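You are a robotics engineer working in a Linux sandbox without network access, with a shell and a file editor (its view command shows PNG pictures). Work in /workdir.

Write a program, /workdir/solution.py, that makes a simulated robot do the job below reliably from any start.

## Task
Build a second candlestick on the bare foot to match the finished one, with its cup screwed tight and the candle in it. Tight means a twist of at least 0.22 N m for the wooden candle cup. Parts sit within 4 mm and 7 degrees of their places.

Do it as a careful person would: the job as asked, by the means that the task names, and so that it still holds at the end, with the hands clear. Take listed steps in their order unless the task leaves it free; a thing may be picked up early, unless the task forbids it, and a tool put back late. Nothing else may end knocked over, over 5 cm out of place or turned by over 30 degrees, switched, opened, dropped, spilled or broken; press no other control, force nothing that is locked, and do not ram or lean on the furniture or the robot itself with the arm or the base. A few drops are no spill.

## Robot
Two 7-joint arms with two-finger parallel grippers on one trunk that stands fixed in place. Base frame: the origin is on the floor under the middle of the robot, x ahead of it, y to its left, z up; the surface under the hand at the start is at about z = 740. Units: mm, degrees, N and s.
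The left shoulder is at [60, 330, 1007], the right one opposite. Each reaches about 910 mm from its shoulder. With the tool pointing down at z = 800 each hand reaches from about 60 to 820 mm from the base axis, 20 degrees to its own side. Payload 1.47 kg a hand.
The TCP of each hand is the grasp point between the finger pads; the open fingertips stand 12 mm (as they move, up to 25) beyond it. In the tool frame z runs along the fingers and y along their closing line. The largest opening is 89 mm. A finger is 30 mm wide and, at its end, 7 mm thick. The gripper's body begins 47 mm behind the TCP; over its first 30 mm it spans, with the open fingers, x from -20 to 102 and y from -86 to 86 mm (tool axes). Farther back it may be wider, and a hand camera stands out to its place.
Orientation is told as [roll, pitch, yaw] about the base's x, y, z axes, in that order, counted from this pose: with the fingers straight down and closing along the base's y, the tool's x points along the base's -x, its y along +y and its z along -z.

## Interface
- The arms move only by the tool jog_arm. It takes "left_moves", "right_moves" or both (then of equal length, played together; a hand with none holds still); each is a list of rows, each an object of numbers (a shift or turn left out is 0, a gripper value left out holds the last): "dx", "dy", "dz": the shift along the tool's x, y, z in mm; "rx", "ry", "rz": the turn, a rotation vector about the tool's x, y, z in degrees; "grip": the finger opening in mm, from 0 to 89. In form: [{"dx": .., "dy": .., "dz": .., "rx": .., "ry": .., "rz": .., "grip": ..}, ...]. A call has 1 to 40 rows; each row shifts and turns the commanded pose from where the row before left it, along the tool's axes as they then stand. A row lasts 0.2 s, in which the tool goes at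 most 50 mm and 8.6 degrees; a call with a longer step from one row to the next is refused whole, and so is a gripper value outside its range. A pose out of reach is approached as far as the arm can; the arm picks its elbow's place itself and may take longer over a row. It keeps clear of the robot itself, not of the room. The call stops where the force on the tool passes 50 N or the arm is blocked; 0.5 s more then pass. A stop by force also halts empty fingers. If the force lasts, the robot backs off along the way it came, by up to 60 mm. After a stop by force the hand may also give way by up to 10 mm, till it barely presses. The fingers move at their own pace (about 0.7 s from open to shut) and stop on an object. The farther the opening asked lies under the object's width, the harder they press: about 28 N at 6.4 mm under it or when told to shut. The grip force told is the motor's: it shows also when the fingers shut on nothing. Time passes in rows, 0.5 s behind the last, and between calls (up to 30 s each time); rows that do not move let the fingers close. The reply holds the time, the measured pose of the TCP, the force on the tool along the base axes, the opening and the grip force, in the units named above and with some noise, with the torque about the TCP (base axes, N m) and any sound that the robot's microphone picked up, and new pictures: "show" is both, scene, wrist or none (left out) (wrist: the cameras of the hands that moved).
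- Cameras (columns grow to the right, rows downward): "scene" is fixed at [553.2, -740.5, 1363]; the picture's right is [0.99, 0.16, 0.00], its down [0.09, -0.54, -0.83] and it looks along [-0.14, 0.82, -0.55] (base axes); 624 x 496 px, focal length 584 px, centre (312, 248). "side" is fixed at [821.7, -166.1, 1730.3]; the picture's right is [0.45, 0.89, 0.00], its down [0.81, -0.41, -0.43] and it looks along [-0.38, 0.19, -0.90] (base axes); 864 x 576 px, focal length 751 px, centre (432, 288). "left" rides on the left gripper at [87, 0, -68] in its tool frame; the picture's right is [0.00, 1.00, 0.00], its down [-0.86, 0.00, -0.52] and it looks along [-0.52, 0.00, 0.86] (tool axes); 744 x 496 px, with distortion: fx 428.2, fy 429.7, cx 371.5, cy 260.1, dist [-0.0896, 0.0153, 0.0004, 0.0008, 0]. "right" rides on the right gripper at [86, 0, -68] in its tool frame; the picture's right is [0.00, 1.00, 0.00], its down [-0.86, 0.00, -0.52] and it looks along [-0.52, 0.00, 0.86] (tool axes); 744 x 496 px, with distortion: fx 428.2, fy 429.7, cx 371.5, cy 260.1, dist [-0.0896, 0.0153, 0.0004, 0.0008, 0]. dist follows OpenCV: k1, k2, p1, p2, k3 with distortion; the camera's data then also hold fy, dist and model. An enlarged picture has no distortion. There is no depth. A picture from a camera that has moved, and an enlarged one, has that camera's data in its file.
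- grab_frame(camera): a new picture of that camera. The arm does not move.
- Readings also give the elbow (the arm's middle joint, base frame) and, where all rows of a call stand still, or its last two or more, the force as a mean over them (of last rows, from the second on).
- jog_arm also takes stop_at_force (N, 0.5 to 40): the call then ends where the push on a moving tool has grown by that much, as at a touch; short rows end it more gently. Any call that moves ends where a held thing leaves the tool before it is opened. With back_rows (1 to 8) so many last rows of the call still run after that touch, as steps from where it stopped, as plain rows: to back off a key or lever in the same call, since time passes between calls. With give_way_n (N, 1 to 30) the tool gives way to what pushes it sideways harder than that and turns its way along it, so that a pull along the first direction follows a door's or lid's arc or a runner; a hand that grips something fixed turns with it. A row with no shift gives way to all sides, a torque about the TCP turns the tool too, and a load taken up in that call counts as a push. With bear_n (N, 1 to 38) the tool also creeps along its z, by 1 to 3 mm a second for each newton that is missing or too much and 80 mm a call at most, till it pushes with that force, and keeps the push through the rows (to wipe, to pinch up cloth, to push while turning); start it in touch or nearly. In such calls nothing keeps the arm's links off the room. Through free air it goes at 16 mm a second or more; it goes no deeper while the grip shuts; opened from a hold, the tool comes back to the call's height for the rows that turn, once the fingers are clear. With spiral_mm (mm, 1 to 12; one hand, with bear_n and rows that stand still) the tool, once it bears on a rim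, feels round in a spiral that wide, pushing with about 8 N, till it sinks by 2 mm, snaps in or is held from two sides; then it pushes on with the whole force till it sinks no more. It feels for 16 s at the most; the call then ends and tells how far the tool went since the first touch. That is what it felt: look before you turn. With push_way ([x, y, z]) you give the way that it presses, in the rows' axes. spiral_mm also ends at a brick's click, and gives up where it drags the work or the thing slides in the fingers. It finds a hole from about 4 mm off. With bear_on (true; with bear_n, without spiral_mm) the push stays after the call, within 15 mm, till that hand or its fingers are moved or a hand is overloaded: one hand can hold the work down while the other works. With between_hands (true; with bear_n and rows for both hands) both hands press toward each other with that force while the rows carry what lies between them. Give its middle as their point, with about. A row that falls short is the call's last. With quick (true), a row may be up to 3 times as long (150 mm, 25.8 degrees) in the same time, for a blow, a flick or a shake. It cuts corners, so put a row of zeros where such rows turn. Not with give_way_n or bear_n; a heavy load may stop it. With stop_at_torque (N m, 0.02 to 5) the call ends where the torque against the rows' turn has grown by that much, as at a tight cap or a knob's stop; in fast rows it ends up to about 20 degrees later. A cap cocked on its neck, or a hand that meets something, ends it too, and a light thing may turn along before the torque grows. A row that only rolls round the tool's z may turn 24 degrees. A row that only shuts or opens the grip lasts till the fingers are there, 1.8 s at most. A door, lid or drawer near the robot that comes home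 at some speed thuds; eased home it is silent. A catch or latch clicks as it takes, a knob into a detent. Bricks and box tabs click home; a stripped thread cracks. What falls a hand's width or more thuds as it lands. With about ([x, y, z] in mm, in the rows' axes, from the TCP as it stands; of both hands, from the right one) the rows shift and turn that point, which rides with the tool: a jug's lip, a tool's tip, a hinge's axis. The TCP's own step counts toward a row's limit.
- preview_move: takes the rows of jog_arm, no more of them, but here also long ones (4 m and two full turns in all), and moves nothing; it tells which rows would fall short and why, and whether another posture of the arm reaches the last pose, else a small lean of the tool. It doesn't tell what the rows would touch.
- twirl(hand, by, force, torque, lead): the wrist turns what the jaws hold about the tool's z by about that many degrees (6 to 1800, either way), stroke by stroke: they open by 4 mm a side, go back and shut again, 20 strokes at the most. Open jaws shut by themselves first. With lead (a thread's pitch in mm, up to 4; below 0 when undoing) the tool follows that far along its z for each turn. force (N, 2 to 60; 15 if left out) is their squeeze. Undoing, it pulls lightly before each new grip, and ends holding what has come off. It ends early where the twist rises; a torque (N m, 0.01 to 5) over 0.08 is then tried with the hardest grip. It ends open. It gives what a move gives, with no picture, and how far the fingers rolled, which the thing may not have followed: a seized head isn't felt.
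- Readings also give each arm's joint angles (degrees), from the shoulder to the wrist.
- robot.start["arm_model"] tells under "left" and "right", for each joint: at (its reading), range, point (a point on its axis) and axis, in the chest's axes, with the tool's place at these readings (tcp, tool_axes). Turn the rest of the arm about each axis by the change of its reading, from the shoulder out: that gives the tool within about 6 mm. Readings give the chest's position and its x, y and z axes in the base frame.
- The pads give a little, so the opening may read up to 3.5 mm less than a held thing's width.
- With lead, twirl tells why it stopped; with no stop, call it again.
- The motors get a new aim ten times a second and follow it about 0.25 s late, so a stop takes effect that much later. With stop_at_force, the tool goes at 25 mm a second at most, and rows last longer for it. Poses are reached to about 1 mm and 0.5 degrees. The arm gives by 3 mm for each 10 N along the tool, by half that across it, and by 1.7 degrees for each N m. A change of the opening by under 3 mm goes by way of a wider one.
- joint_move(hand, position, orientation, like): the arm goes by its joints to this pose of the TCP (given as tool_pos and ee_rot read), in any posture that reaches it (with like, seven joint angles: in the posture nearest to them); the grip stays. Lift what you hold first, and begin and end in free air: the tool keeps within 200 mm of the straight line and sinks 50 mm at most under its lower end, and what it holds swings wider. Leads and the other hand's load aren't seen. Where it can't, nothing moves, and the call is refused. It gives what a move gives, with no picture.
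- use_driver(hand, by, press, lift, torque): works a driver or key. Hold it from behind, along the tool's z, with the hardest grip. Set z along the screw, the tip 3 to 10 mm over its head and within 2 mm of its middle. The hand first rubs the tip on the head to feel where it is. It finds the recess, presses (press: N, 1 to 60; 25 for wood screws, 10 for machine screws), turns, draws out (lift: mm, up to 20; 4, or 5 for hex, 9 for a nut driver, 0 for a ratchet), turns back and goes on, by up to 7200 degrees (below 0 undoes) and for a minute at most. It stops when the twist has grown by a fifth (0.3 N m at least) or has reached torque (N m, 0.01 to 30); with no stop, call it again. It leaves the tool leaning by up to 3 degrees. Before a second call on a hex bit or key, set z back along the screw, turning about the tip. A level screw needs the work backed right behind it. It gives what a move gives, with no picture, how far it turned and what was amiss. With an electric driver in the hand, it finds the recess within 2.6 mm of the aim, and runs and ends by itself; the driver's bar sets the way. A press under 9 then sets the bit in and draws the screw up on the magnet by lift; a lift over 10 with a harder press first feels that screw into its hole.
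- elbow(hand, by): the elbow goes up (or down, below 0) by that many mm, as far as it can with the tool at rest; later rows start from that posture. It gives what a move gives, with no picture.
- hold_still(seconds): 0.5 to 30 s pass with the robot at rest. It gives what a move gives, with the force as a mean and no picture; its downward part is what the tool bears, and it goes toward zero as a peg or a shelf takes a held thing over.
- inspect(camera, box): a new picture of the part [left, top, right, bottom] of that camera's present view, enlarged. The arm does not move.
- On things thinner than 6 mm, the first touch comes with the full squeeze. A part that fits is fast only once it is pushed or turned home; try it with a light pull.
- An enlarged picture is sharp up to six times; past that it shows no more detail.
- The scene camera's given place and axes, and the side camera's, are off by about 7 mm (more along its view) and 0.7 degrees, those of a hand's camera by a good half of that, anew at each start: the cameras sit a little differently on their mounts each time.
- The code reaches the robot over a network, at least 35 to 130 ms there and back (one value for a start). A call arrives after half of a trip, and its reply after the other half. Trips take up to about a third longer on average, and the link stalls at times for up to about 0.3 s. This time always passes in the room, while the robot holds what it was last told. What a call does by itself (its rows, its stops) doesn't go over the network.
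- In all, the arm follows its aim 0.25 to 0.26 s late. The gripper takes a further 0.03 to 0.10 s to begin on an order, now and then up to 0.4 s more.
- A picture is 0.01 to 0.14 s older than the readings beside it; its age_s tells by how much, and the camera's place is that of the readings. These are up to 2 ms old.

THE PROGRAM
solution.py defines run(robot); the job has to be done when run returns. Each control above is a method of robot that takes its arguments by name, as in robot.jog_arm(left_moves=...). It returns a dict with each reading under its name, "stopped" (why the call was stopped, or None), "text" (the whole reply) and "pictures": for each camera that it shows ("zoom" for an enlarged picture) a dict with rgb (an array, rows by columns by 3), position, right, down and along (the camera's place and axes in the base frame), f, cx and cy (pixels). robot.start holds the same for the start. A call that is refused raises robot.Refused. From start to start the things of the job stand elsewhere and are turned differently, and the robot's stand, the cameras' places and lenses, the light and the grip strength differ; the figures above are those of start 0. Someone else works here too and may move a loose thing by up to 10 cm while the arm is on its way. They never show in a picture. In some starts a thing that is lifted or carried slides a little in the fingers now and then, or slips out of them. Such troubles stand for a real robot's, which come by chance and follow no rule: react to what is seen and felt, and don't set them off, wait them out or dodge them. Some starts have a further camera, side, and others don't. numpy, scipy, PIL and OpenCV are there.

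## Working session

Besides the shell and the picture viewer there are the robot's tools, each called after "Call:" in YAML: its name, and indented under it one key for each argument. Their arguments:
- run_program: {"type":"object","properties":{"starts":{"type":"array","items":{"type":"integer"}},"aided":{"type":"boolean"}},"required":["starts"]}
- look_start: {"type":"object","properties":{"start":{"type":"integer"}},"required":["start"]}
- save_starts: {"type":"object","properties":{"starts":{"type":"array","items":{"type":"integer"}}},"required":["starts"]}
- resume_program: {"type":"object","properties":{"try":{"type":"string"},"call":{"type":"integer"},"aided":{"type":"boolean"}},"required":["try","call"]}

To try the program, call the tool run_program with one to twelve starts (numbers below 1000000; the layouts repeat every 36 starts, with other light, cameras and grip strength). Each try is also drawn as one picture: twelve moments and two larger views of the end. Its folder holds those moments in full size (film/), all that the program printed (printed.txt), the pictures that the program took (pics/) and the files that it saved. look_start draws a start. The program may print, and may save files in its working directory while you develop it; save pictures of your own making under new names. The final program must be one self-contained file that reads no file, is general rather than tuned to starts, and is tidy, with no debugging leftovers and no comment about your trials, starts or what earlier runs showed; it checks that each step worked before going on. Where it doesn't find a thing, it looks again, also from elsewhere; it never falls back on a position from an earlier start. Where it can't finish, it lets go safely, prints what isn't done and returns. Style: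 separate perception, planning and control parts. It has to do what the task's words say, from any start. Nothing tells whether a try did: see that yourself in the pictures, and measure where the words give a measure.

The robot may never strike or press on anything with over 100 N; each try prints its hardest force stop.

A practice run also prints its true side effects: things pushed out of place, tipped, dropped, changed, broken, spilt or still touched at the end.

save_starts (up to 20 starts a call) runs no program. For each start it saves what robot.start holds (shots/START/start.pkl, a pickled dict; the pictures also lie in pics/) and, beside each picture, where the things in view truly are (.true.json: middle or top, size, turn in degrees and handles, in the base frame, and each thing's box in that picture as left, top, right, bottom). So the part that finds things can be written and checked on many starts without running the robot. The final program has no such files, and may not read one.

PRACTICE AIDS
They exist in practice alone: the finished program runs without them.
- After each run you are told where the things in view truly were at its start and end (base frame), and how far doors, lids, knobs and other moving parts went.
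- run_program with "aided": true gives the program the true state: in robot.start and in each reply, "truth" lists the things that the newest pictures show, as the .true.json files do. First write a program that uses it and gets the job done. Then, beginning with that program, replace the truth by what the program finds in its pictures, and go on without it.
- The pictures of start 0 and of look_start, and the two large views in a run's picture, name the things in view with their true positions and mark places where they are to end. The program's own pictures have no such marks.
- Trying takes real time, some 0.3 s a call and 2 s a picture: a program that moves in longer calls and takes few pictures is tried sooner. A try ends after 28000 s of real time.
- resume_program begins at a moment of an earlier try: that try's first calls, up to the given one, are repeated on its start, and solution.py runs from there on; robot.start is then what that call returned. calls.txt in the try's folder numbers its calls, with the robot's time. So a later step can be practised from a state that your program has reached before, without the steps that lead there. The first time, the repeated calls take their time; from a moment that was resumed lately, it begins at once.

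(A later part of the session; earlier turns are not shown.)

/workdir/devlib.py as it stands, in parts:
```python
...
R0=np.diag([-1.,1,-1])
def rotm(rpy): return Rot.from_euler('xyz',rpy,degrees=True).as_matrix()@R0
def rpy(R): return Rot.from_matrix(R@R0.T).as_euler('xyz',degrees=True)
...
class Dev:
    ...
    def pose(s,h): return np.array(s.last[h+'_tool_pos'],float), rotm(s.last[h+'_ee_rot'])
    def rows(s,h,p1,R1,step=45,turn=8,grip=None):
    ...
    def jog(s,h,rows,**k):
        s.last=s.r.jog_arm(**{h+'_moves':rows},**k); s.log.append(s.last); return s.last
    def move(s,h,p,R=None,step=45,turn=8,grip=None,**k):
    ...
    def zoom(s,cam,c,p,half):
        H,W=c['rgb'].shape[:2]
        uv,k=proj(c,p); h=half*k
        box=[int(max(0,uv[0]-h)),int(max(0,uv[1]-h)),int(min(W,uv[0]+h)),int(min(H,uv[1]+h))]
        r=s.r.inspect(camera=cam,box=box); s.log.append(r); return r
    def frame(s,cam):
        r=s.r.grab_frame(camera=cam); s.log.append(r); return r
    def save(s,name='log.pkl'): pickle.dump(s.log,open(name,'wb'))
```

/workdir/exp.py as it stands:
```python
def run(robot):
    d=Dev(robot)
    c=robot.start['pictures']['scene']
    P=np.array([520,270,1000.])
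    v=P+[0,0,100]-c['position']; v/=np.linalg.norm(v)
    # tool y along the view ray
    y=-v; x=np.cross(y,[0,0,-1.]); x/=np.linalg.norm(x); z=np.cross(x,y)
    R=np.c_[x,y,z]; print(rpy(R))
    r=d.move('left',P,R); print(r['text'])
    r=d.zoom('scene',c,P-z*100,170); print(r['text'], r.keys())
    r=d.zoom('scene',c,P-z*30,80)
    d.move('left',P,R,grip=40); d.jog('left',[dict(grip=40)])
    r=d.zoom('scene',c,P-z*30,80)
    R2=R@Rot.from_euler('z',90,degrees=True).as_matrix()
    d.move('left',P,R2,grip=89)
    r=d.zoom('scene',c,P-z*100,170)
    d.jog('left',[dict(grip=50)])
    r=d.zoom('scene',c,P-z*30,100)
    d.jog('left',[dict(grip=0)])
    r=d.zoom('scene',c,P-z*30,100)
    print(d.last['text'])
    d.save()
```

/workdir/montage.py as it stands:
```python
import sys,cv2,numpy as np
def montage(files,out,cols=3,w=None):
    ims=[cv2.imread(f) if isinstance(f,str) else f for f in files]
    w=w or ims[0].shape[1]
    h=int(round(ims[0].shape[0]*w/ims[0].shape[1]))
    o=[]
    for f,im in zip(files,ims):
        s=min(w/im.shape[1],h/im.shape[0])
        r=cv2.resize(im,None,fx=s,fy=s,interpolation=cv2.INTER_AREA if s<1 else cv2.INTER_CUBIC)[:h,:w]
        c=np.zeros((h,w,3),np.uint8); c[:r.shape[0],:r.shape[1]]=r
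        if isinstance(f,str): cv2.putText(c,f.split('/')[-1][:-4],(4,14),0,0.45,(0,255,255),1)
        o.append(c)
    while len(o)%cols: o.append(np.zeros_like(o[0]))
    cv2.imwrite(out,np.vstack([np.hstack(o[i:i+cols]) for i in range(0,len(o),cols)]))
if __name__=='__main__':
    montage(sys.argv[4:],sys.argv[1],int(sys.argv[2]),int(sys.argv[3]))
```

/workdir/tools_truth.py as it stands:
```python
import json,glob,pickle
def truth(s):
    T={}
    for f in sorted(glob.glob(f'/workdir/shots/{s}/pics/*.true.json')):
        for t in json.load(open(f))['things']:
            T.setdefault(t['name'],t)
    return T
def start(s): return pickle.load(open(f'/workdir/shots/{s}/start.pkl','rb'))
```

View /workdir/my/m.png

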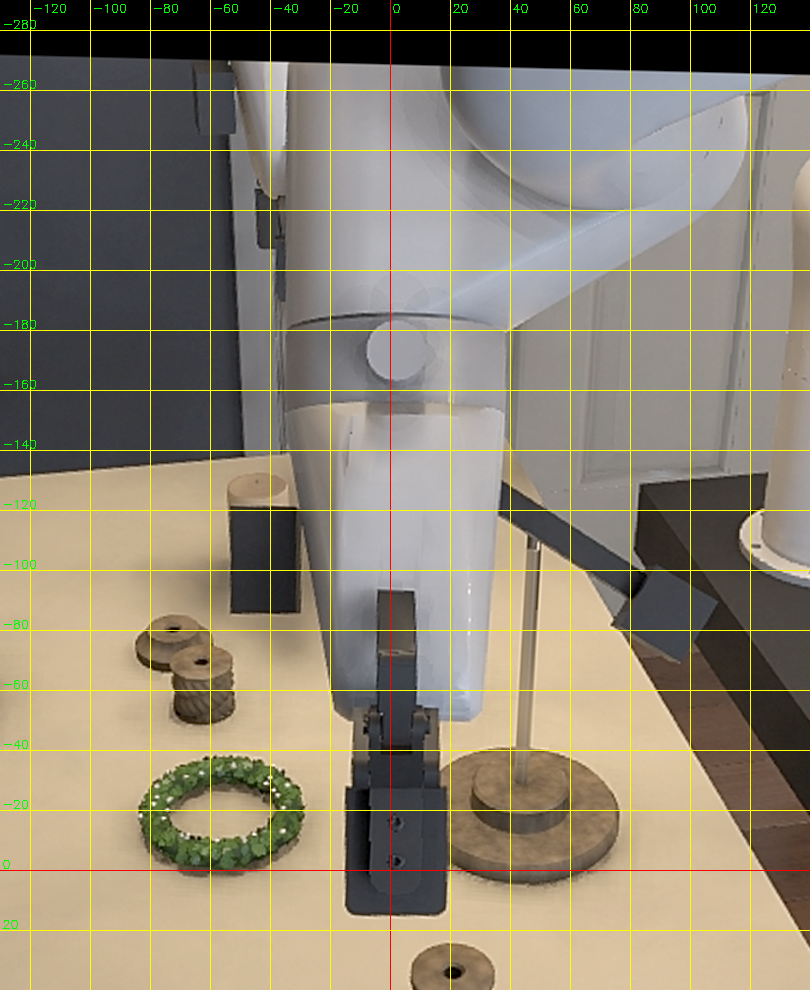

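```bash
cd /workdir
cat >> devlib.py <<'E'
class Kin:
    def __init__(s,start,h):
        m=start['arm_model'][h]; c=np.array(start['chest position'])
        s.at=np.radians(m['at']); s.rng=np.radians(m['range']); s.pt=np.array(m['point'])+c
        a=np.array(m['axis'],float); s.ax=a/np.linalg.norm(a,axis=1)[:,None]
        s.tcp=np.array(m['tcp'])+c; s.R=Rot.from_matrix(np.array(m['tool_axes']).T).as_matrix()
    def fk(s,q):
        R=np.eye(3); t=np.zeros(3); P=[];A=[]
        for i in range(7):
            P.append(R@s.pt[i]+t); A.append(R@s.ax[i])
            r=Rot.from_rotvec(s.ax[i]*(q[i]-s.at[i])).as_matrix()
            t=t+R@(s.pt[i]-r@s.pt[i]); R=R@r
        return R@s.tcp+t,R@s.R,np.array(P),np.array(A)
    def ik(s,p,R,q0,pref=None,it=60):
        q=np.array(q0,float)
        for k in range(it):
            x,Q,P,A=s.fk(q)
            e=np.r_[(p-x)/300,Rot.from_matrix(R@Q.T).as_rotvec()]
            J=np.vstack([np.cross(A,x-P).T/300,A.T])
            Ji=J.T@np.linalg.inv(J@J.T+1e-4*np.eye(6)); dq=Ji@e
            if pref is not None and k<it-8:
                g=np.zeros(7); g[2]=pref-q[2]
                dq+=0.3*(np.eye(7)-Ji@J)@g
            q=q+dq*min(1,0.3/max(1e-9,abs(dq).max()))
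        q=(q+np.pi)%(2*np.pi)-np.pi
        return q,np.linalg.norm(e)
def lean(yaw,tilt): return Rot.from_euler('ZY',[yaw,-tilt],degrees=True).as_matrix()@R0
def tip(o): return 12+55*(np.sqrt(1-(0.6448-(88.9-o)/110)**2)-0.7644)
E
python3 -c "
from devlib import *
from tools_truth import *
np.set_printoptions(precision=1,suppress=True,linewidth=150)
st=start(16); K=Kin(st,'left')
for r in pickle.load(open('runs/005_start16/log.pkl','rb')):
    if 'left_joint angles' in r:
        x,Q,P,A=K.fk(np.radians(r['left_joint angles'])); print(x-r['left_tool_pos'],np.degrees(Rot.from_matrix(Q.T@rotm(r['left_ee_rot'])).magnitude()).round(2),P[3]-r['left_elbow'])
print(lean(0,40)[:,2])
for h,sg in (('left',1),('right',-1)):
  K=Kin(st,h)
  for p in ([600,0,770],[400,0,770],[860,sg*240,770],[300,sg*300,770],[750,-sg*160,950]):
    p=np.array(p,float); rad=np.degrees(np.arctan2(p[1]-sg*330,p[0]-60))
    for dy in (-60,-30,0,30,60):
      q0=np.radians([-sg*rad,0,0,100,0,70,-150 if dy*sg>=0 else 150])
      q,e=K.ik(p,lean(rad+dy,40),q0,0)
      if h=='left': print(h,p,dy,np.degrees(q),round(e,4))
"
python3 -c "
from tools_truth import *
import numpy as np
for s in range(36):
    d=start(s); print(s,d['left_tool_pos'],d['left_joint angles'],d['right_tool_pos'],d['right_joint angles'],d['pictures']['left']['f'],d['pictures']['left']['rgb'].shape, d['left_ee_rot'],d['right_ee_rot'])
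" | head -14
```

```text
[ 0.1 -0.4 -0.3] 0.03 [-1.1 -1.1 -2.2]
[-0.1 -0.7 -0. ] 0.06 [-2.2 -1.1  1.7]
[-0.1 -0.6 -0.2] 0.06 [-2.2 -1.1  1.7]
[-0.  -0.  -0.8] 0.12 [ 0.3 -1.1 -0. ]
[-0.1 -0.6 -0.8] 0.05 [-0.2 -0.1 -1.1]
[-0.  -0.6 -0.8] 0.05 [-0.2 -0.1 -1.1]
[ 0.6  0.  -0.8]
left [600.   0. 770.] -60 [22.4 41.4  0.  98.1 61.8 42.9 62.8] 0.0
left [600.   0. 770.] -30 [ 30.5  36.7   0.  107.3  89.3  19.2  66.1] 0.0
left [600.   0. 770.] 0 [  32.2   38.4   -1.5  121.    -2.8  -19.5 -177.1] 0.0
left [600.   0. 770.] 30 [ 32.3  36.7  -0.  107.3 -89.3  19.2 -66.1] 0.0
left [600.   0. 770.] 60 [ 40.4  41.4  -0.   98.1 -61.8  42.9 -62.9] 0.0
left [400.   0. 770.] -60 [ 32.7  20.4  -0.  132.2  74.4  39.2  43.5] 0.0
left [400.   0. 770.] -30 [ 41.6  16.7  -0.  137.6 114.1  22.3  38.1] 0.0
left [400.   0. 770.] 0 [ 44.1  24.8  -0.  153.7  -0.  -38.6 180. ] 0.0
left [400.   0. 770.] 30 [  46.7   16.7    0.   137.6 -114.2   22.3  -38.1] 0.0
left [400.   0. 770.] 60 [ 55.5  20.4   0.  132.2 -74.4  39.2 -43.5] 0.0
left [860. 240. 770.] -60 [-8.9 79.2 22.7 34.9 17.7 55.6 97.6] 0.0681
left [860. 240. 770.] -30 [  3.7  66.7   0.2  58.2  47.1  28.  110.3] 0.0
left [860. 240. 770.] 0 [   5.2   63.8    1.4   69.6   -4.6    6.7 -176.7] 0.0
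left [860. 240. 770.] 30 [   9.1   66.7   -0.2   58.2  -47.1   28.  -110.3] 0.0
left [860. 240. 770.] 60 [ 21.6  79.2 -22.5  34.9 -17.9  55.6 -97.6] 0.0679
left [300. 300. 770.] -60 [-18.3 -11.   -0.  173.   73.6  41.9  27.4] 0.0
left [300. 300. 770.] -30 [  59.3  -59.6  -87.  -171.6   46.5  -30.9   62.9] 0.0
left [300. 300. 770.] 0 [   6.9   40.7    0.1 -172.1   -0.1  -88.7  179.8] 0.0
left [300. 300. 770.] 30 [ -45.3  -59.8   87.2 -171.5  -46.3  -31.2  -62.9] 0.0
left [300. 300. 770.] 60 [ 32.4 -11.    0.  173.  -73.8  41.9 -27.4] 0.0
left [ 750. -160.  950.] -60 [ 25.   80.3  35.    6.3  -0.8  77.6 112.5] 0.2179
left [ 750. -160.  950.] -30 [ 29.5  78.   10.7  11.1  13.8  58.7 139.7] 0.0261
left [ 750. -160.  950.] 0 [ 35.4  59.3   0.   46.8  -0.   33.9 180. ] 0.0
left [ 750. -160.  950.] 30 [  41.2   78.   -10.5   11.   -13.9   58.7 -139.7] 0.026
left [ 750. -160.  950.] 60 [  45.7   80.3  -34.8    6.2    0.6   77.6 -112.5] 0.2175
0 [391.7, 246.3, 1091.0] [83.2, -44.7, -44.6, 119.6, -29.8, 94.8, -134.5] [454.7, -86.0, 1038.6] [26.3, -3.0, 5.2, 108.5, 0.3, 74.5, -148.5] 428.2 (496, 744, 3) [0.0, -0.1, 0.0] [0.0, 0.0, 0.0]
1 [442.6, 134.7, 1064.3] [57.8, -11.1, -27.7, 111.3, -5.2, 78.6, -148.5] [456.9, -258.5, 1019.2] [88.0, -38.2, -60.9, 121.2, -33.1, 81.4, -141.0] 428.2 (496, 744, 3) [0.0, 0.0, 0.0] [0.0, 0.0, 0.0]
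2 [488.1, 295.4, 1011.8] [76.6, -23.0, -62.6, 118.6, -21.2, 73.5, -157.7] [374.2, -115.7, 1080.5] [47.7, -19.4, -11.0, 117.4, -3.7, 81.7, -142.2] 428.2 (496, 744, 3) [0.0, -0.1, 0.0] [0.0, 0.0, 0.0]
3 [384.1, 76.4, 1060.0] [39.8, -13.2, -1.6, 115.5, -0.4, 77.7, -141.6] [566.9, -333.1, 1016.9] [109.2, -39.3, -86.7, 99.5, -39.5, 84.7, -152.3] 428.2 (496, 744, 3) [0.0, 0.0, 0.0] [0.0, -0.1, 0.0]
4 [435.7, 327.8, 1067.4] [64.3, -34.3, -47.8, 119.2, -24.7, 85.9, -156.1] [460.2, -49.1, 993.9] [27.2, 2.8, 8.1, 109.3, -0.4, 68.0, -144.6] 428.2 (496, 744, 3) [0.0, 0.0, 0.0] [0.0, 0.0, 0.0]
5 [427.5, 177.2, 1070.9] [39.1, -16.3, -14.1, 116.1, -4.0, 79.8, -153.8] [488.8, -196.4, 991.0] [73.1, -8.1, -53.2, 118.2, -7.1, 66.9, -157.0] 428.2 (496, 744, 3) [0.0, 0.0, 0.0] [0.0, 0.0, 0.0]
6 [418.4, 198.3, 1038.0] [38.6, -19.7, -15.7, 124.2, -5.4, 74.8, -154.8] [576.9, -247.0, 995.0] [-56.8, 39.0, 87.0, 98.4, -39.5, 81.6, -143.8] 428.2 (496, 744, 3) [0.0, 0.0, 0.0] [0.0, 0.0, 0.0]
7 [388.3, 50.8, 1095.3] [40.1, -9.1, 0.2, 105.7, 0.0, 83.4, -139.7] [476.5, -317.7, 1007.4] [73.2, -27.3, -60.8, 121.3, -24.6, 74.3, -157.6] 428.2 (496, 744, 3) [0.0, 0.0, 0.0] [0.0, 0.0, 0.0]
8 [457.1, 72.3, 1028.1] [27.7, -1.0, 5.2, 108.1, 0.1, 73.0, -147.1] [460.4, -289.0, 1035.0] [66.1, -25.3, -50.3, 120.3, -19.7, 77.3, -156.7] 428.2 (496, 744, 3) [0.0, 0.0, 0.0] [0.0, 0.0, 0.0]
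9 [434.5, 159.5, 1017.9] [50.0, -13.9, -23.0, 121.9, -5.7, 71.0, -150.5] [551.7, -247.0, 1004.8] [116.9, -42.1, -84.2, 102.8, -42.1, 84.3, -140.2] 428.2 (496, 744, 3) [0.0, 0.0, 0.1] [0.0, 0.0, 0.0]
10 [440.5, 366.5, 1008.3] [-49.1, -23.7, 37.5, 128.2, 15.0, 71.6, 161.2] [457.6, -69.8, 997.4] [29.3, 0.0, 3.9, 111.9, 0.0, 68.1, -146.8] 428.2 (496, 744, 3) [0.0, 0.0, 0.0] [0.0, 0.0, 0.0]
11 [422.1, 189.3, 1005.5] [38.4, -17.6, -15.3, 127.9, -4.9, 69.2, -154.5] [417.6, -199.8, 1013.3] [80.1, -31.4, -49.3, 127.1, -24.0, 75.9, -138.5] 428.2 (496, 744, 3) [0.0, 0.0, 0.0] [0.0, 0.0, 0.0]
12 [449.7, 108.3, 1010.5] [27.2, -5.5, 2.3, 115.8, 0.2, 69.7, -150.6] [426.0, -181.0, 1076.8] [82.9, -27.1, -47.8, 114.9, -19.9, 84.4, -139.5] 428.2 (496, 744, 3) [0.0, 0.0, 0.0] [0.0, -0.1, 0.0]
13 [405.7, 222.1, 1061.7] [83.2, -39.3, -47.5, 122.0, -27.9, 87.3, -135.5] [445.8, -125.1, 1005.1] [41.3, -7.8, -12.6, 118.9, -1.8, 68.7, -150.5] 428.2 (496, 744, 3) [0.0, -0.1, 0.0] [0.0, 0.0, 0.0]
```

```bash
cd /workdir; cat >> devlib.py <<'E'
SH={'left':np.array([60,330.]),'right':np.array([60,-330.])}
def radial(h,p): return np.degrees(np.arctan2(*(np.array(p[:2])-SH[h])[::-1]))
def jmove(d,h,p,R):
    K=Kin(d.r.start,h); sg=1 if h=='left' else -1
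    best=None
    for q7 in (-100,100):
        q,e=K.ik(np.array(p,float),R,np.radians([-sg*radial(h,p),10,0,100,0,60,q7]),0)
        m=min((q-K.rng[:,0]).min(),(K.rng[:,1]-q).min())
        if e<1e-2 and q[5]>0 and (best is None or m>best[0]): best=(m,q)
    t0=d.last['t']
    d.last=d.r.joint_move(hand=h,position=[float(v) for v in p],orientation=[float(v) for v in rpy(R)],like=[float(v) for v in np.degrees(best[1])]); d.log.append(d.last)
    print('jmove',h,np.round(d.pose(h)[0]-p,1),'want',np.degrees(best[1]).round(0),'got',d.last[h+'_joint angles'],'dt',round(d.last['t']-t0,1),d.last['stopped'])
def tr(r,name):
    for t in r.get('truth',[]):
        if name in t['name']: print('   truth',t['name'],t['centre'],t['tilt'],t['yaw'],t['foot_top_z'])
E
cat > exp.py <<'E'
def run(robot):
    d=Dev(robot); sc=robot.start['pictures']['scene']
    T={t['name']:np.array(t['centre']) for t in robot.start['truth']}
    foot=T['candlestick foot']; up=np.array([0,0,1.])
    jmove(d,'left',[350,450,1100],lean(45,0))
    h='right'; b=T['turned bell']; w=51
    R=lean(-35,40)
    corner=np.array([15,0,tip(w)])
    base=np.array([b[0],b[1],740.])
    fwd=np.array([np.cos(np.radians(-35)),np.sin(np.radians(-35)),0])
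    G=base-fwd*1+up*0.5-R@corner
    print('G',G)
    jmove(d,h,G+up*120,R)
    r=d.move(h,G+up*60,R,grip=72,show='both')
    d.move(h,G+up*5,R,step=20)
    d.move(h,G,R,step=2,stop_at_force=5,show='wrist')
    d.zoom('scene',sc,base,80)
    r=d.jog(h,[dict(grip=0)],show='both'); print(r['text']); tr(r,'bell')
    d.zoom('scene',sc,base,80)
    p,Q=d.pose(h); off=Q.T@(base-p); print('off',off)
    r=d.move(h,p+up*230,R,step=30,show='both'); tr(r,'bell')
    R2=lean(-10,40)
    top=np.array([foot[0],foot[1],939.])
    jmove(d,h,top+up*25-R2@off,R2)
    r=d.move(h,top+up*8-R2@off,R2,show='both'); tr(r,'bell')
    r=d.move(h,top+up*8-R2@off,R2)
    d.zoom('scene',sc,top,80)
    d.zoom(h,d.frame(h)['pictures'][h],top,50)
    r=d.move(h,top-up*22-R2@off,R2,step=2,stop_at_force=5,show='both'); tr(r,'bell'); print(r['text'])
    if not r['stopped']:
        r=d.move(h,top-up*160-R2@off,R2,step=10,stop_at_force=6,show='both'); tr(r,'bell')
        d.zoom('scene',sc,top-up*80,130)
        r=d.move(h,top-up*180-R2@off,R2,step=2,stop_at_force=4,show='both'); tr(r,'bell')
        r=d.jog(h,[dict(grip=70)],show='both'); tr(r,'bell')
        p,Q=d.pose(h)
        d.move(h,p-Q[:,2]*70,R2,show='both')
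    d.save()
E
cat devlib.py exp.py > solution.py
```

```text
(no output)
```

Call:
run_program:
  starts: [0]
  aided: true

```text
start 0: the program ran to its end; ended at 19 s after 16 calls; force stops 0; side effects: cs bell is still touched; picture: runs/006_start0/film.png
truly, at the start (base frame, mm): candlestick foot middle [596.0, 72.0, 840.0], turned 93.0 degrees; boxwood ring middle [798.0, 161.0, 748.0], turned -39.0 degrees; turned bell middle [426.0, -200.0, 750.0], turned -64.0 degrees; long twist middle [387.0, 185.0, 771.0], turned 81.0 degrees; wooden bead middle [508.0, 250.0, 753.0], turned -7.0 degrees; short twist middle [576.0, -104.0, 759.0], turned -95.0 degrees; wooden collar middle [470.0, 105.0, 746.0], turned 114.0 degrees; small pillar candle middle [728.0, -6.0, 777.0], turned 127.0 degrees; wooden candle cup middle [595.0, 188.0, 756.0], turned -14.0 degrees
truly, at the end (base frame, mm): candlestick foot middle [596.0, 72.0, 840.0], turned 93.0 degrees; boxwood ring middle [798.0, 161.0, 748.0], turned -39.0 degrees; turned bell middle [597.0, 72.0, 947.0], turned -40.0 degrees; long twist middle [387.0, 185.0, 771.0], turned 81.0 degrees; wooden bead middle [508.0, 250.0, 753.0], turned -7.0 degrees; short twist middle [576.0, -104.0, 759.0], turned -95.0 degrees; wooden collar middle [470.0, 105.0, 746.0], turned 114.0 degrees; small pillar candle middle [728.0, -6.0, 777.0], turned 127.0 degrees; wooden candle cup middle [595.0, 188.0, 756.0], turned -14.0 degrees; finished candlestick middle [848.0, 0.0, 881.0], turned -90.0 degrees
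right_contact_force: [-0.7, 0.4, 0.5]
right_mean force: [-0.08, 0.02, 0.2]
right_ft_torque: [-0.04, -0.01, -0.04]
right_opening: 52.4
right_grip_force: 27.7
right_joint angles: [29.8, 8.9, 3.0, 149.5, -85.0, 36.8, -34.7]
right_elbow: [143.7, -278.6, 1288.2]
right joints allow a turn about the tool's z of: [210.0, -140.0]
chest position: [-0.0, -0.1, 1006.8]
chest axes: [[1.0, 0.0, 0.0], [0.0, 1.0, 0.0], [0.0, 0.0, 1.0]]
   truth turned bell [427.0, -199.0, 750.0] 0 -65.0 [740.0, 760.0]
off [15.32723979 -1.16596046 24.71206703]
move right [ 423.3 -196.8  998.8] err [ 1.2 -0.2 -2.8] 0.2 stop None F [0.5, 0.4, -0.5] open 52.4 J [37.2, -26.2, 1.1, 145.7, -46.4, 57.4, -81.8]
   truth turned bell [428.0, -199.0, 977.0] 0 -65.0 [967.0, 987.0]
jmove right [ 0.2  0.6 -0.9] want [ 45.  23.  -0.  93. -45.  48. -98.] got [43.7, 23.1, 1.9, 93.1, -46.0, 48.4, -97.7] dt 1.9 None
move right [592.1  73.9 975.8] err [ 0.4  0.1 -0.6] 0.28 stop None F [0.5, 0.2, 0.1] open 52.4 J [44.0, 24.2, 1.5, 94.1, -47.5, 47.2, -95.8]
   truth turned bell [597.0, 73.0, 957.0] 1 -40.0 [946.0, 967.0]
move right [592.1  73.9 975.8] err [0.4 0.1 0.5] 0.41 stop None F [-0.1, -0.4, -0.2] open 52.4 J [43.5, 23.9, 1.8, 94.2, -46.8, 46.8, -96.6]
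move right [592.1  73.9 945.8] err [ 0.5 -1.  19.9] 0.41 stop stopped in row 9 (right hand): the force on the tool changed by as much as was asked; the commanded pose now lies on the row's line, as far along as the tool got F [-0.8, -0.5, -0.5] open 52.4 J [43.5, 24.5, 1.6, 95.0, -47.6, 45.8, -95.5]
   truth turned bell [597.0, 72.0, 947.0] 0 -40.0 [937.0, 957.0]
t: 19.4
left_tool_pos: [349.6, 449.8, 1099.6]
left_ee_rot: [0.0, 0.0, 44.9]
left_contact_force: [0.6, -0.6, -1.1]
left_ft_torque: [-0.04, 0.01, 0.03]
left_opening: 88.5
left_grip_force: 0.0
left_joint angles: [-19.6, -31.5, -2.0, 124.0, -1.0, 87.4, -156.4]
left_elbow: [-41.7, 292.3, 1283.3]
right_tool_pos: [592.6, 72.9, 965.7]
right_ee_rot: [0.1, -39.7, -9.8]
right_contact_force: [-0.8, -0.5, -0.5]
right_ft_torque: [0.01, 0.04, -0.01]
right_opening: 52.4
right_grip_force: 27.4
right_joint angles: [43.5, 24.5, 1.6, 95.0, -47.6, 45.8, -95.5]
right_elbow: [183.8, -212.2, 1251.5]
right joints allow a turn about the tool's z of: [330.0, -80.0]
chest position: [-0.0, -0.1, 1006.8]
chest axes: [[1.0, 0.0, 0.0], [0.0, 1.0, 0.0], [0.0, 0.0, 1.0]]
stopped in row 9 (right hand): the force on the tool changed by as much as was asked; the commanded pose now lies on the row's line, as far along as the tool got
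```

```bash
cd /workdir; head -20 runs/006_start0/printed.txt | cut -c1-220; cat runs/006_start0/calls.txt | cut -c1-150; ls runs/006_start0/pics/*.png | xargs -n1 basename | tr '\n' ' '
```

```text
jmove left [-0.4 -0.1 -0.5] want [ -22.  -31.   -0.  124.   -0.   88. -157.] got [-19.8, -31.5, -2.0, 124.0, -1.0, 87.4, -156.4] dt 3.0 None
G [ 422.78827436 -197.7511255   767.31672301]
jmove right [-0.6 -0.4 -0.4] want [ 35. -14.   0. 153. -60.  44. -63.] got [32.6, -14.1, 2.8, 152.8, -59.9, 43.9, -63.5] dt 2.5 None
move right [ 422.8 -197.8  827.3] err [ 0.2 -1.2 -0.8] 0.42 stop None F [0.1, -0.2, -0.1] open 71.8 J [30.2, -3.4, 3.1, 152.7, -72.6, 38.2, -49.4]
move right [ 422.8 -197.8  772.3] err [-0.7  0.5  0.5] 0.42 stop None F [-0.6, 0.6, -0.2] open 71.8 J [30.2, 8.1, 3.3, 149.8, -83.4, 37.7, -35.4]
move right [ 422.8 -197.8  767.3] err [ 0.  -0.   1.2] 0.34 stop None F [0.2, -0.1, -0.5] open 71.8 J [29.8, 8.9, 2.9, 149.6, -85.2, 36.8, -34.5]
t: 10.8
left_tool_pos: [349.5, 449.8, 1099.6]
left_ee_rot: [0.0, 0.0, 44.9]
left_contact_force: [0.4, -0.1, 0.1]
left_mean force: [-0.07, -0.02, 0.25]
left_ft_torque: [0.02, -0.03, -0.01]
left_opening: 88.5
left_grip_force: 0.0
left_joint angles: [-19.6, -31.5, -2.0, 124.0, -1.0, 87.4, -156.4]
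left_elbow: [-41.7, 292.3, 1283.3]
right_tool_pos: [423.3, -196.8, 768.8]
right_ee_rot: [0.2, -39.8, -34.9]
right_contact_force: [-0.7, 0.4, 0.5]
right_mean force: [-0.08, 0.02, 0.2]
1 3.0 s joint_move
2 5.5 s joint_move
3 6.5 s jog_arm
4 7.7 s jog_arm
5 8.9 s jog_arm
6 9.1 s inspect
7 10.8 s jog_arm
8 10.9 s inspect
9 13.1 s jog_arm
10 15.0 s joint_move
11 15.8 s jog_arm
12 16.7 s jog_arm
13 16.8 s inspect
14 16.9 s grab_frame
15 17.0 s inspect
16 19.4 s jog_arm
000_left.png 000_right.png 000_scene.png 000_side.png 004_right.png 004_scene.png 006_right.png 007_zoom.png 008_right.png 008_scene.png 009_zoom.png 010_right.png 010_scene.png 012_right.png 012_scene.png 014_zoom.png 015_right.png 016_zoom.png 017_right.png 017_scene.png 
```

```bash
cd /workdir; P=runs/006_start0/pics; python3 montage.py my/m.png 3 620 $P/004_right.png $P/008_right.png $P/009_zoom.png $P/012_right.png $P/014_zoom.png $P/016_zoom.png
```

```text
(no output)
```

View /workdir/my/m.png

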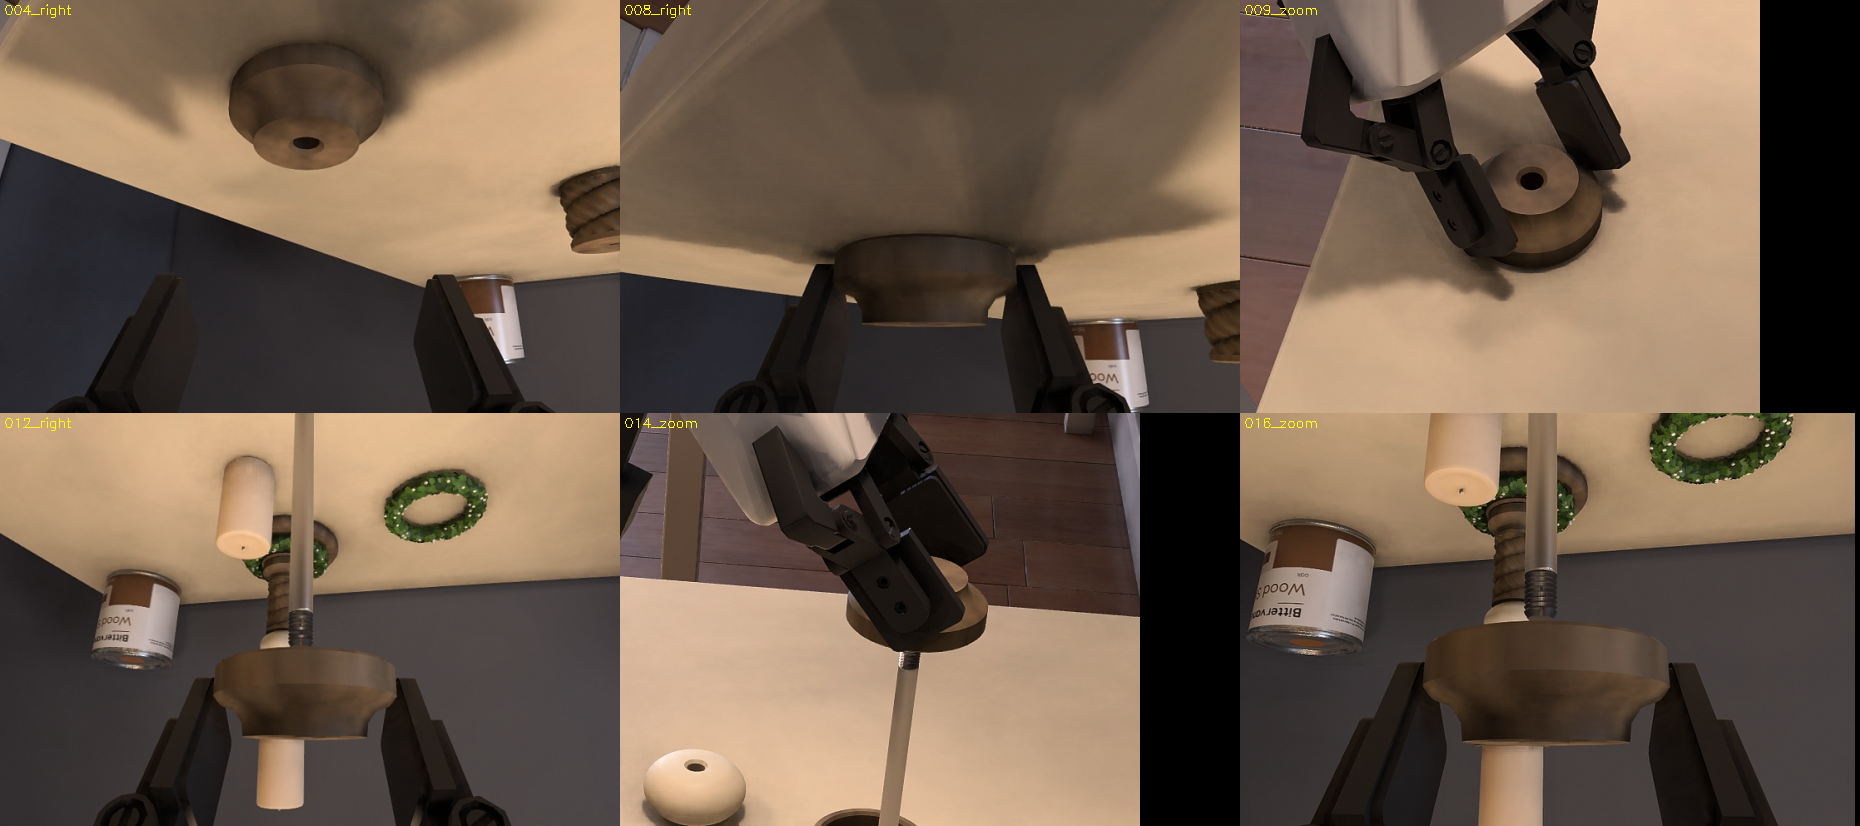

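```bash
cd /workdir; cat > exp.py <<'E'
def run(robot):
    np.set_printoptions(precision=2,suppress=True)
    print([k for k in robot.start])
    d=Dev(robot); h='right'; up=np.array([0,0,1.])
    p0,R=d.pose(h); cmd=p0.copy()
    def shift(v,n=1,still=0,**k):
        w=R.T@np.array(v,float)/n
        r=d.jog(h,[dict(dx=float(w[0]),dy=float(w[1]),dz=float(w[2]))]*n+[{'dx':0.}]*still,**k)
        return r
    for i in range(3):
        r=robot.hold_still(seconds=1.0); print('still',np.array(r['right_tool_pos'])-p0,r['right_ee_rot'])
    for v in ([1,0,0],[1,0,0],[-1,0,0],[-1,0,0],[-.5,0,0],[-.5,0,0],[0,.5,0],[0,.5,0],[0,-.5,0],[0,-.5,0],[0,0,2],[0,0,2],[0,0,10],[0,0,-10],[0,0,-2],[0,0,-2],[0,0,30],[0,0,-10],[0,0,-10],[0,0,-10]):
        r=shift(v); cmd+=v; a=d.pose(h)[0]-cmd
        r=robot.hold_still(seconds=1.0)
        print(v,'err',a,'later',np.array(r['right_tool_pos'])-cmd,r['right_ee_rot'],r['right_mean force'])
E
cat devlib.py exp.py > solution.py
```

```text
(no output)
```

Call:
resume_program:
  try: "runs/006_start0"
  call: 12
  aided: true

```text
start 0: the program ran to its end; ended at 71 s after 43 calls; force stops 0; side effects: cs bell is still touched; picture: runs/007_start0/film.png
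truly, at the start (base frame, mm): candlestick foot middle [596.0, 72.0, 840.0], turned 93.0 degrees; boxwood ring middle [798.0, 161.0, 748.0], turned -39.0 degrees; turned bell middle [426.0, -200.0, 750.0], turned -64.0 degrees; long twist middle [387.0, 185.0, 771.0], turned 81.0 degrees; wooden bead middle [508.0, 250.0, 753.0], turned -7.0 degrees; short twist middle [576.0, -104.0, 759.0], turned -95.0 degrees; wooden collar middle [470.0, 105.0, 746.0], turned 114.0 degrees; small pillar candle middle [728.0, -6.0, 777.0], turned 127.0 degrees; wooden candle cup middle [595.0, 188.0, 756.0], turned -14.0 degrees
truly, at the end (base frame, mm): candlestick foot middle [596.0, 72.0, 840.0], turned 93.0 degrees; boxwood ring middle [798.0, 161.0, 748.0], turned -39.0 degrees; turned bell middle [594.0, 73.0, 959.0], turned -40.0 degrees; long twist middle [387.0, 185.0, 771.0], turned 81.0 degrees; wooden bead middle [508.0, 250.0, 753.0], turned -7.0 degrees; short twist middle [576.0, -104.0, 759.0], turned -95.0 degrees; wooden collar middle [470.0, 105.0, 746.0], turned 114.0 degrees; small pillar candle middle [728.0, -6.0, 777.0], turned 127.0 degrees; wooden candle cup middle [595.0, 188.0, 756.0], turned -14.0 degrees; finished candlestick middle [848.0, 0.0, 881.0], turned -90.0 degrees
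['stopped', 'text', 't', 'left_tool_pos', 'left_ee_rot', 'left_contact_force', 'left_ft_torque', 'left_opening', 'left_grip_force', 'left_joint angles', 'left_elbow', 'right_tool_pos', 'right_ee_rot', 'right_contact_force', 'right_ft_torque', 'right_opening', 'right_grip_force', 'right_joint angles', 'right_elbow', "right joints allow a turn about the tool's z of", 'chest position', 'chest axes', 'truth', 'pictures', 'arm_model']
still [0.1 0.  0.1] [-0.1, -39.9, -9.6]
still [0.1 0.  0.1] [-0.1, -39.9, -9.6]
still [0.1 0.  0.1] [-0.1, -39.9, -9.6]
[1, 0, 0] err [0.2 0.3 1.4] later [0.1 0.3 1.1] [-0.1, -39.9, -9.6] [0.04, 0.1, -0.39]
[1, 0, 0] err [0.2 0.4 1.1] later [0.1 0.3 1. ] [-0.1, -39.9, -9.6] [0.0, 0.18, -0.31]
[-1, 0, 0] err [0.  0.5 0.9] later [0.1 0.5 0.9] [-0.1, -39.9, -9.6] [0.18, 0.12, -0.18]
[-1, 0, 0] err [-0.1  0.2  0.8] later [0.  0.2 1. ] [-0.1, -39.9, -9.6] [0.15, 0.19, -0.25]
[-0.5, 0, 0] err [-0.4  0.1  0.4] later [-0.3  0.1  0.6] [-0.1, -39.9, -9.6] [-0.23, 0.06, 0.03]
[-0.5, 0, 0] err [-0.5 -0.1  0.7] later [-0.2 -0.3  0.6] [-0.1, -39.9, -9.6] [0.04, 0.11, -0.14]
[0, 0.5, 0] err [-0.2 -0.8  0.6] later [-0.2 -0.8  0.6] [-0.1, -39.9, -9.6] [-0.3, -0.03, -0.27]
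[0, 0.5, 0] err [-0.3 -0.1  0.6] later [-0.4 -0.1  0.4] [-0.1, -39.9, -9.6] [-0.05, 0.02, -0.21]
[0, -0.5, 0] err [-0.1 -0.9  0.4] later [-0.1 -0.8  0.5] [-0.1, -39.9, -9.6] [-0.02, 0.02, -0.25]
[0, -0.5, 0] err [-0.3 -0.5  1.5] later [-0.3 -0.5  1.5] [-0.1, -39.9, -9.6] [0.22, 0.11, -0.07]
[0, 0, 2] err [-0.2 -0.5  1.1] later [-0.2 -0.5  1.1] [-0.1, -39.9, -9.6] [0.17, -0.1, -0.16]
[0, 0, 2] err [-0.1 -0.2  1.3] later [-0.1 -0.3  1. ] [-0.1, -39.9, -9.6] [0.24, 0.01, -0.43]
[0, 0, 10] err [-0.1 -0.8  0.8] later [-0.2 -0.7  0.7] [-0.1, -39.9, -9.6] [-0.03, 0.16, -0.25]
[0, 0, -10] err [-0.3 -1.5 -0.1] later [-0.3 -1.4  0.3] [-0.1, -39.9, -9.6] [-0.06, 0.11, -0.25]
[0, 0, -2] err [-0.2 -1.6  0.8] later [-0.2 -1.6  1. ] [-0.1, -39.9, -9.6] [-0.15, 0.14, -0.06]
[0, 0, -2] err [-1.3 -1.4  0.6] later [-1.2 -1.5  0.7] [-0.1, -39.9, -9.6] [0.03, 0.05, -0.24]
[0, 0, 30] err [-0.8 -0.6 -0.1] later [-0.8 -0.3  0.6] [-0.1, -39.9, -9.6] [0.02, 0.24, 0.02]
[0, 0, -10] err [-1.2  0.1  0.5] later [-1.2  0.2  0.3] [-0.1, -39.9, -9.6] [-0.03, 0.18, -0.21]
[0, 0, -10] err [-0.7 -0.4  1. ] later [-0.8 -0.5  0.8] [-0.1, -39.9, -9.6] [-0.05, 0.05, -0.61]
[0, 0, -10] err [-1.6  0.7  1.7] later [-1.2  0.4  1.5] [-0.1, -39.9, -9.6] [0.15, 0.03, -0.08]
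```

```bash
cd /workdir; cat > exp.py <<'E'
def run(robot):
    np.set_printoptions(precision=2,suppress=True)
    d=Dev(robot); h='right'; up=np.array([0,0,1.])
    p0,R=d.pose(h)
    c=np.array([591.6,73.6,975.])
    way=[float(v) for v in R.T@-up]
    def go(p):
        for i in range(5):
            d.jog(h,d.rows(h,p,R,20))
            if np.linalg.norm((d.pose(h)[0]-p)[:2])<0.4: break
    for off in ([0,0],[1,0],[-1,0],[0,1],[0,-1],[2,0],[-2,0],[0,2],[0,-2],[3,0],[0,3.5]):
        go(c+np.r_[off,-3])
        a=d.pose(h)[0]-c; t0=d.last['t']
        r=d.jog(h,[{'dx':0.}]*5,bear_n=4,push_way=way,show='scene')
        print(off,'from',a,'to',d.pose(h)[0]-c,r['right_contact_force'],r['stopped'],round(r['t']-t0,1),r['text'].split('\n')[-1][:150])
        print('    ',[(t['centre'],t['tilt']) for t in r['truth'] if 'bell' in t['name'] or 'foot' in t['name']])
        if d.pose(h)[0][2]>960:
            t0=d.last['t']
            r=d.jog(h,[{'dx':0.}]*3,bear_n=4,push_way=way,spiral_mm=4,show='scene')
            print('  spiral to',d.pose(h)[0]-c,r['right_contact_force'],r['stopped'],round(r['t']-t0,1),r['text'].split('\n')[-1][:250])
            print('    ',[(t['centre'],t['tilt']) for t in r['truth'] if 'bell' in t['name'] or 'foot' in t['name']])
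        p=d.pose(h)[0]
        d.jog(h,d.rows(h,np.r_[p[:2],978],R,8))
E
cat devlib.py exp.py > solution.py
```

```text
(no output)
```

Call:
resume_program:
  try: "runs/006_start0"
  call: 12
  aided: true

```text
start 0: the program ran to its end; ended at 190 s after 69 calls; force stops 0; side effects: cs bell is still touched; picture: runs/008_start0/film.png
truly, at the start (base frame, mm): candlestick foot middle [596.0, 72.0, 840.0], turned 93.0 degrees; boxwood ring middle [798.0, 161.0, 748.0], turned -39.0 degrees; turned bell middle [426.0, -200.0, 750.0], turned -64.0 degrees; long twist middle [387.0, 185.0, 771.0], turned 81.0 degrees; wooden bead middle [508.0, 250.0, 753.0], turned -7.0 degrees; short twist middle [576.0, -104.0, 759.0], turned -95.0 degrees; wooden collar middle [470.0, 105.0, 746.0], turned 114.0 degrees; small pillar candle middle [728.0, -6.0, 777.0], turned 127.0 degrees; wooden candle cup middle [595.0, 188.0, 756.0], turned -14.0 degrees
truly, at the end (base frame, mm): candlestick foot middle [596.0, 72.0, 840.0], turned 93.0 degrees; boxwood ring middle [798.0, 161.0, 748.0], turned -39.0 degrees; turned bell middle [596.0, 72.0, 959.0], turned -42.0 degrees; long twist middle [387.0, 185.0, 771.0], turned 81.0 degrees; wooden bead middle [508.0, 250.0, 753.0], turned -7.0 degrees; short twist middle [576.0, -104.0, 759.0], turned -95.0 degrees; wooden collar middle [470.0, 105.0, 746.0], turned 114.0 degrees; small pillar candle middle [728.0, -6.0, 777.0], turned 127.0 degrees; wooden candle cup middle [595.0, 188.0, 756.0], turned -14.0 degrees; finished candlestick middle [848.0, 0.0, 881.0], turned -90.0 degrees
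o [ 1.1  0.5 -7.7] [-0.6, -1.6, 4.3] None 1.6 chest axes: [[1.0, 0.0, 0.0001], [0.0, 1.0, 0.0], [-0.0001, 0.0, 1.0]]
     [([596.0, 72.0, 840.0], 0), ([597.0, 74.0, 948.0], 1)]
  spiral to [  0.9  -1.3 -18.7] [0.4, 1.0, 0.3] stopped in row 3 (right hand): it sank and bears again, or is held from two sides; the commanded pose is now the measured one 4.6 stopped in row 3 (right hand): it sank and bears again, or is held from two sides; the commanded pose is now the measured one
     [([596.0, 72.0, 840.0], 0), ([597.0, 72.0, 937.0], 1)]
[-2, 0] from [-2.  -0.3 -3. ] to [ -0.6  -1.1 -13.4] [1.4, -1.0, -2.3] None 1.6 chest axes: [[1.0, 0.0, -0.0001], [0.0, 1.0, 0.0], [0.0001, 0.0, 1.0]]
     [([596.0, 72.0, 840.0], 0), ([595.0, 72.0, 943.0], 1)]
  spiral to [  0.1  -0.8 -92.2] [0.1, 0.1, 0.7] None 9.4 chest axes: [[1.0, 0.0, 0.0], [0.0, 1.0, 0.0], [0.0, 0.0, 1.0]]
     [([596.0, 72.0, 840.0], 0), ([596.0, 72.0, 864.0], 1)]
[0, 2] from [ 0.7  0.4 -2.7] to [ 1.   0.6 -8.1] [-2.2, -1.7, 5.1] None 1.6 chest axes: [[1.0, 0.0, 0.0001], [0.0, 1.0, 0.0001], [-0.0001, -0.0001, 1.0]]
     [([596.0, 72.0, 840.0], 0), ([597.0, 74.0, 948.0], 1)]
  spiral to [  0.   -1.7 -80.9] [-0.7, -2.5, 1.5] None 9.0 chest axes: [[1.0, 0.0, 0.0], [0.0, 1.0, 0.0], [0.0, 0.0, 1.0]]
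     [([596.0, 72.0, 840.0], 0), ([596.0, 72.0, 875.0], 3)]
[0, -2] from [-0.2 -2.  -2.9] to [ -0.1  -1.7 -13.8] [-0.5, 0.2, -1.0] None 1.6 chest axes: [[1.0, 0.0, 0.0], [0.0, 1.0, 0.0], [0.0, 0.0, 1.0]]
     [([596.0, 72.0, 840.0], 0), ([596.0, 71.0, 942.0], 0)]
  spiral to [ -0.2  -2.3 -73.6] [0.8, 2.6, 1.2] None 12.6 chest axes: [[1.0, 0.0, 0.0], [0.0, 1.0, 0.0], [0.0, 0.0, 1.0]]
     [([596.0, 72.0, 840.0], 0), ([596.0, 71.0, 882.0], 0)]
[3, 0] from [ 3.3  0.1 -3.2] to [ 3.5  0.2 -6.5] [-0.4, -1.6, 4.0] None 1.6 chest axes: [[1.0, 0.0, 0.0001], [0.0, 1.0, 0.0], [-0.0001, 0.0, 1.0]]
     [([596.0, 72.0, 840.0], 0), ([599.0, 73.0, 949.0], 0)]
  spiral to [  0.5  -1.4 -83.7] [0.7, 0.3, -0.5] None 10.2 chest axes: [[1.0, 0.0, 0.0], [0.0, 1.0, 0.0], [0.0, 0.0, 1.0]]
     [([596.0, 72.0, 840.0], 0), ([597.0, 72.0, 872.0], 1)]
[0, 3.5] from [-0.2  3.2 -3. ] to [-0.1  3.5 -6.7] [-0.7, -0.8, 4.4] None 1.6 chest axes: [[1.0, 0.0, 0.0001], [0.0, 1.0, 0.0], [-0.0001, 0.0, 1.0]]
     [([596.0, 72.0, 840.0], 0), ([596.0, 76.0, 949.0], 0)]
  spiral to [ -0.2  -1.4 -84.8] [-0.2, -1.4, -0.1] None 11.5 chest axes: [[1.0, 0.0, 0.0], [0.0, 1.0, 0.0], [0.0, 0.0, 1.0]]
     [([596.0, 72.0, 840.0], 0), ([596.0, 72.0, 871.0], 2)]
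```

```bash
cd /workdir; cut -c1-125 runs/008_start0/printed.txt | sed 's/chest axes.*//' | head -22
```

```text
[0, 0] from [-0.2 -0.1 -2.6] to [ 0.5 -0.3 -8.7] [-2.1, -3.2, 3.7] None 1.6 
     [([596.0, 72.0, 840.0], 0), ([596.0, 73.0, 947.0], 0)]
  spiral to [ -0.1  -2.1 -81.3] [0.8, -1.3, -0.5] None 8.3 
     [([596.0, 72.0, 840.0], 0), ([596.0, 72.0, 875.0], 4)]
[1, 0] from [ 1.2 -0.3 -3.9] to [ 1.2  0.  -8.3] [-1.0, -1.4, 3.6] None 1.6 
     [([596.0, 72.0, 840.0], 0), ([597.0, 73.0, 948.0], 0)]
  spiral to [  1.1  -1.  -19.2] [0.5, -0.3, 0.3] stopped in row 3 (right hand): it sank and bears again, or is held from two 
     [([596.0, 72.0, 840.0], 0), ([597.0, 72.0, 937.0], 1)]
[-1, 0] from [-1.   0.2 -2.3] to [ -0.6  -0.8 -12.4] [1.3, -1.3, 1.1] None 1.6 
     [([596.0, 72.0, 840.0], 0), ([595.0, 72.0, 944.0], 0)]
  spiral to [  0.   -1.3 -92.1] [0.3, -0.4, -0.2] None 9.8 
     [([596.0, 72.0, 840.0], 0), ([596.0, 72.0, 864.0], 2)]
[0, 1] from [ 0.1  1.4 -2.8] to [ 0.2  0.7 -8. ] [-1.6, -1.6, 3.8] None 1.6 
     [([596.0, 72.0, 840.0], 0), ([596.0, 74.0, 948.0], 0)]
  spiral to [  0.6  -0.4 -19. ] [0.0, -1.2, 0.3] stopped in row 3 (right hand): it sank and bears again, or is held from two 
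     [([596.0, 72.0, 840.0], 0), ([596.0, 72.0, 937.0], 0)]
[0, -1] from [ 0.3 -1.9 -3.3] to [  0.3  -1.9 -13.9] [0.6, 0.1, 0.0] None 1.6 
     [([596.0, 72.0, 840.0], 0), ([596.0, 71.0, 942.0], 0)]
  spiral to [  0.6  -1.7 -93.9] [-0.4, 0.3, 0.2] None 12.6 
     [([596.0, 72.0, 840.0], 0), ([596.0, 71.0, 862.0], 0)]
[2, 0] from [ 1.2  0.5 -3.3] to [ 1.1  0.5 -7.7] [-0.6, -1.6, 4.3] None 1.6 
     [([596.0, 72.0, 840.0], 0), ([597.0, 74.0, 948.0], 1)]
```

```bash
cd /workdir
cat > exp.py <<'E'
def run(robot):
    np.set_printoptions(precision=2,suppress=True)
    d=Dev(robot); h='right'; up=np.array([0,0,1.])
    for tilt in (0,40):
        R=lean(-35,tilt)
        jmove(d,h,[600,-230,830],R)
        for o in (89,70,55,45,25,10):
            d.jog(h,d.rows(h,np.array([600,-230,772.]),R,20,grip=o)+[dict(grip=o)])
            r=d.jog(h,d.rows(h,np.array([600,-230,745.]),R,1.5),stop_at_force=3)
            r=d.jog(h,[{'dx':0.}]*6,bear_n=2,push_way=[float(v) for v in R.T@-up])
            p,Q=d.pose(h); o=r['right_opening']
            print(tilt,o,'z',round(p[2]-740,2),'model',round((Q@np.array([15,0,tip(o)]))[2]*-1,2),r['right_mean force'] if 'right_mean force' in r else r['right_contact_force'],r['right_ee_rot'])
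        d.move(h,[600,-230,830],R)
E
cat devlib.py exp.py > solution.py
```

```text
(no output)
```

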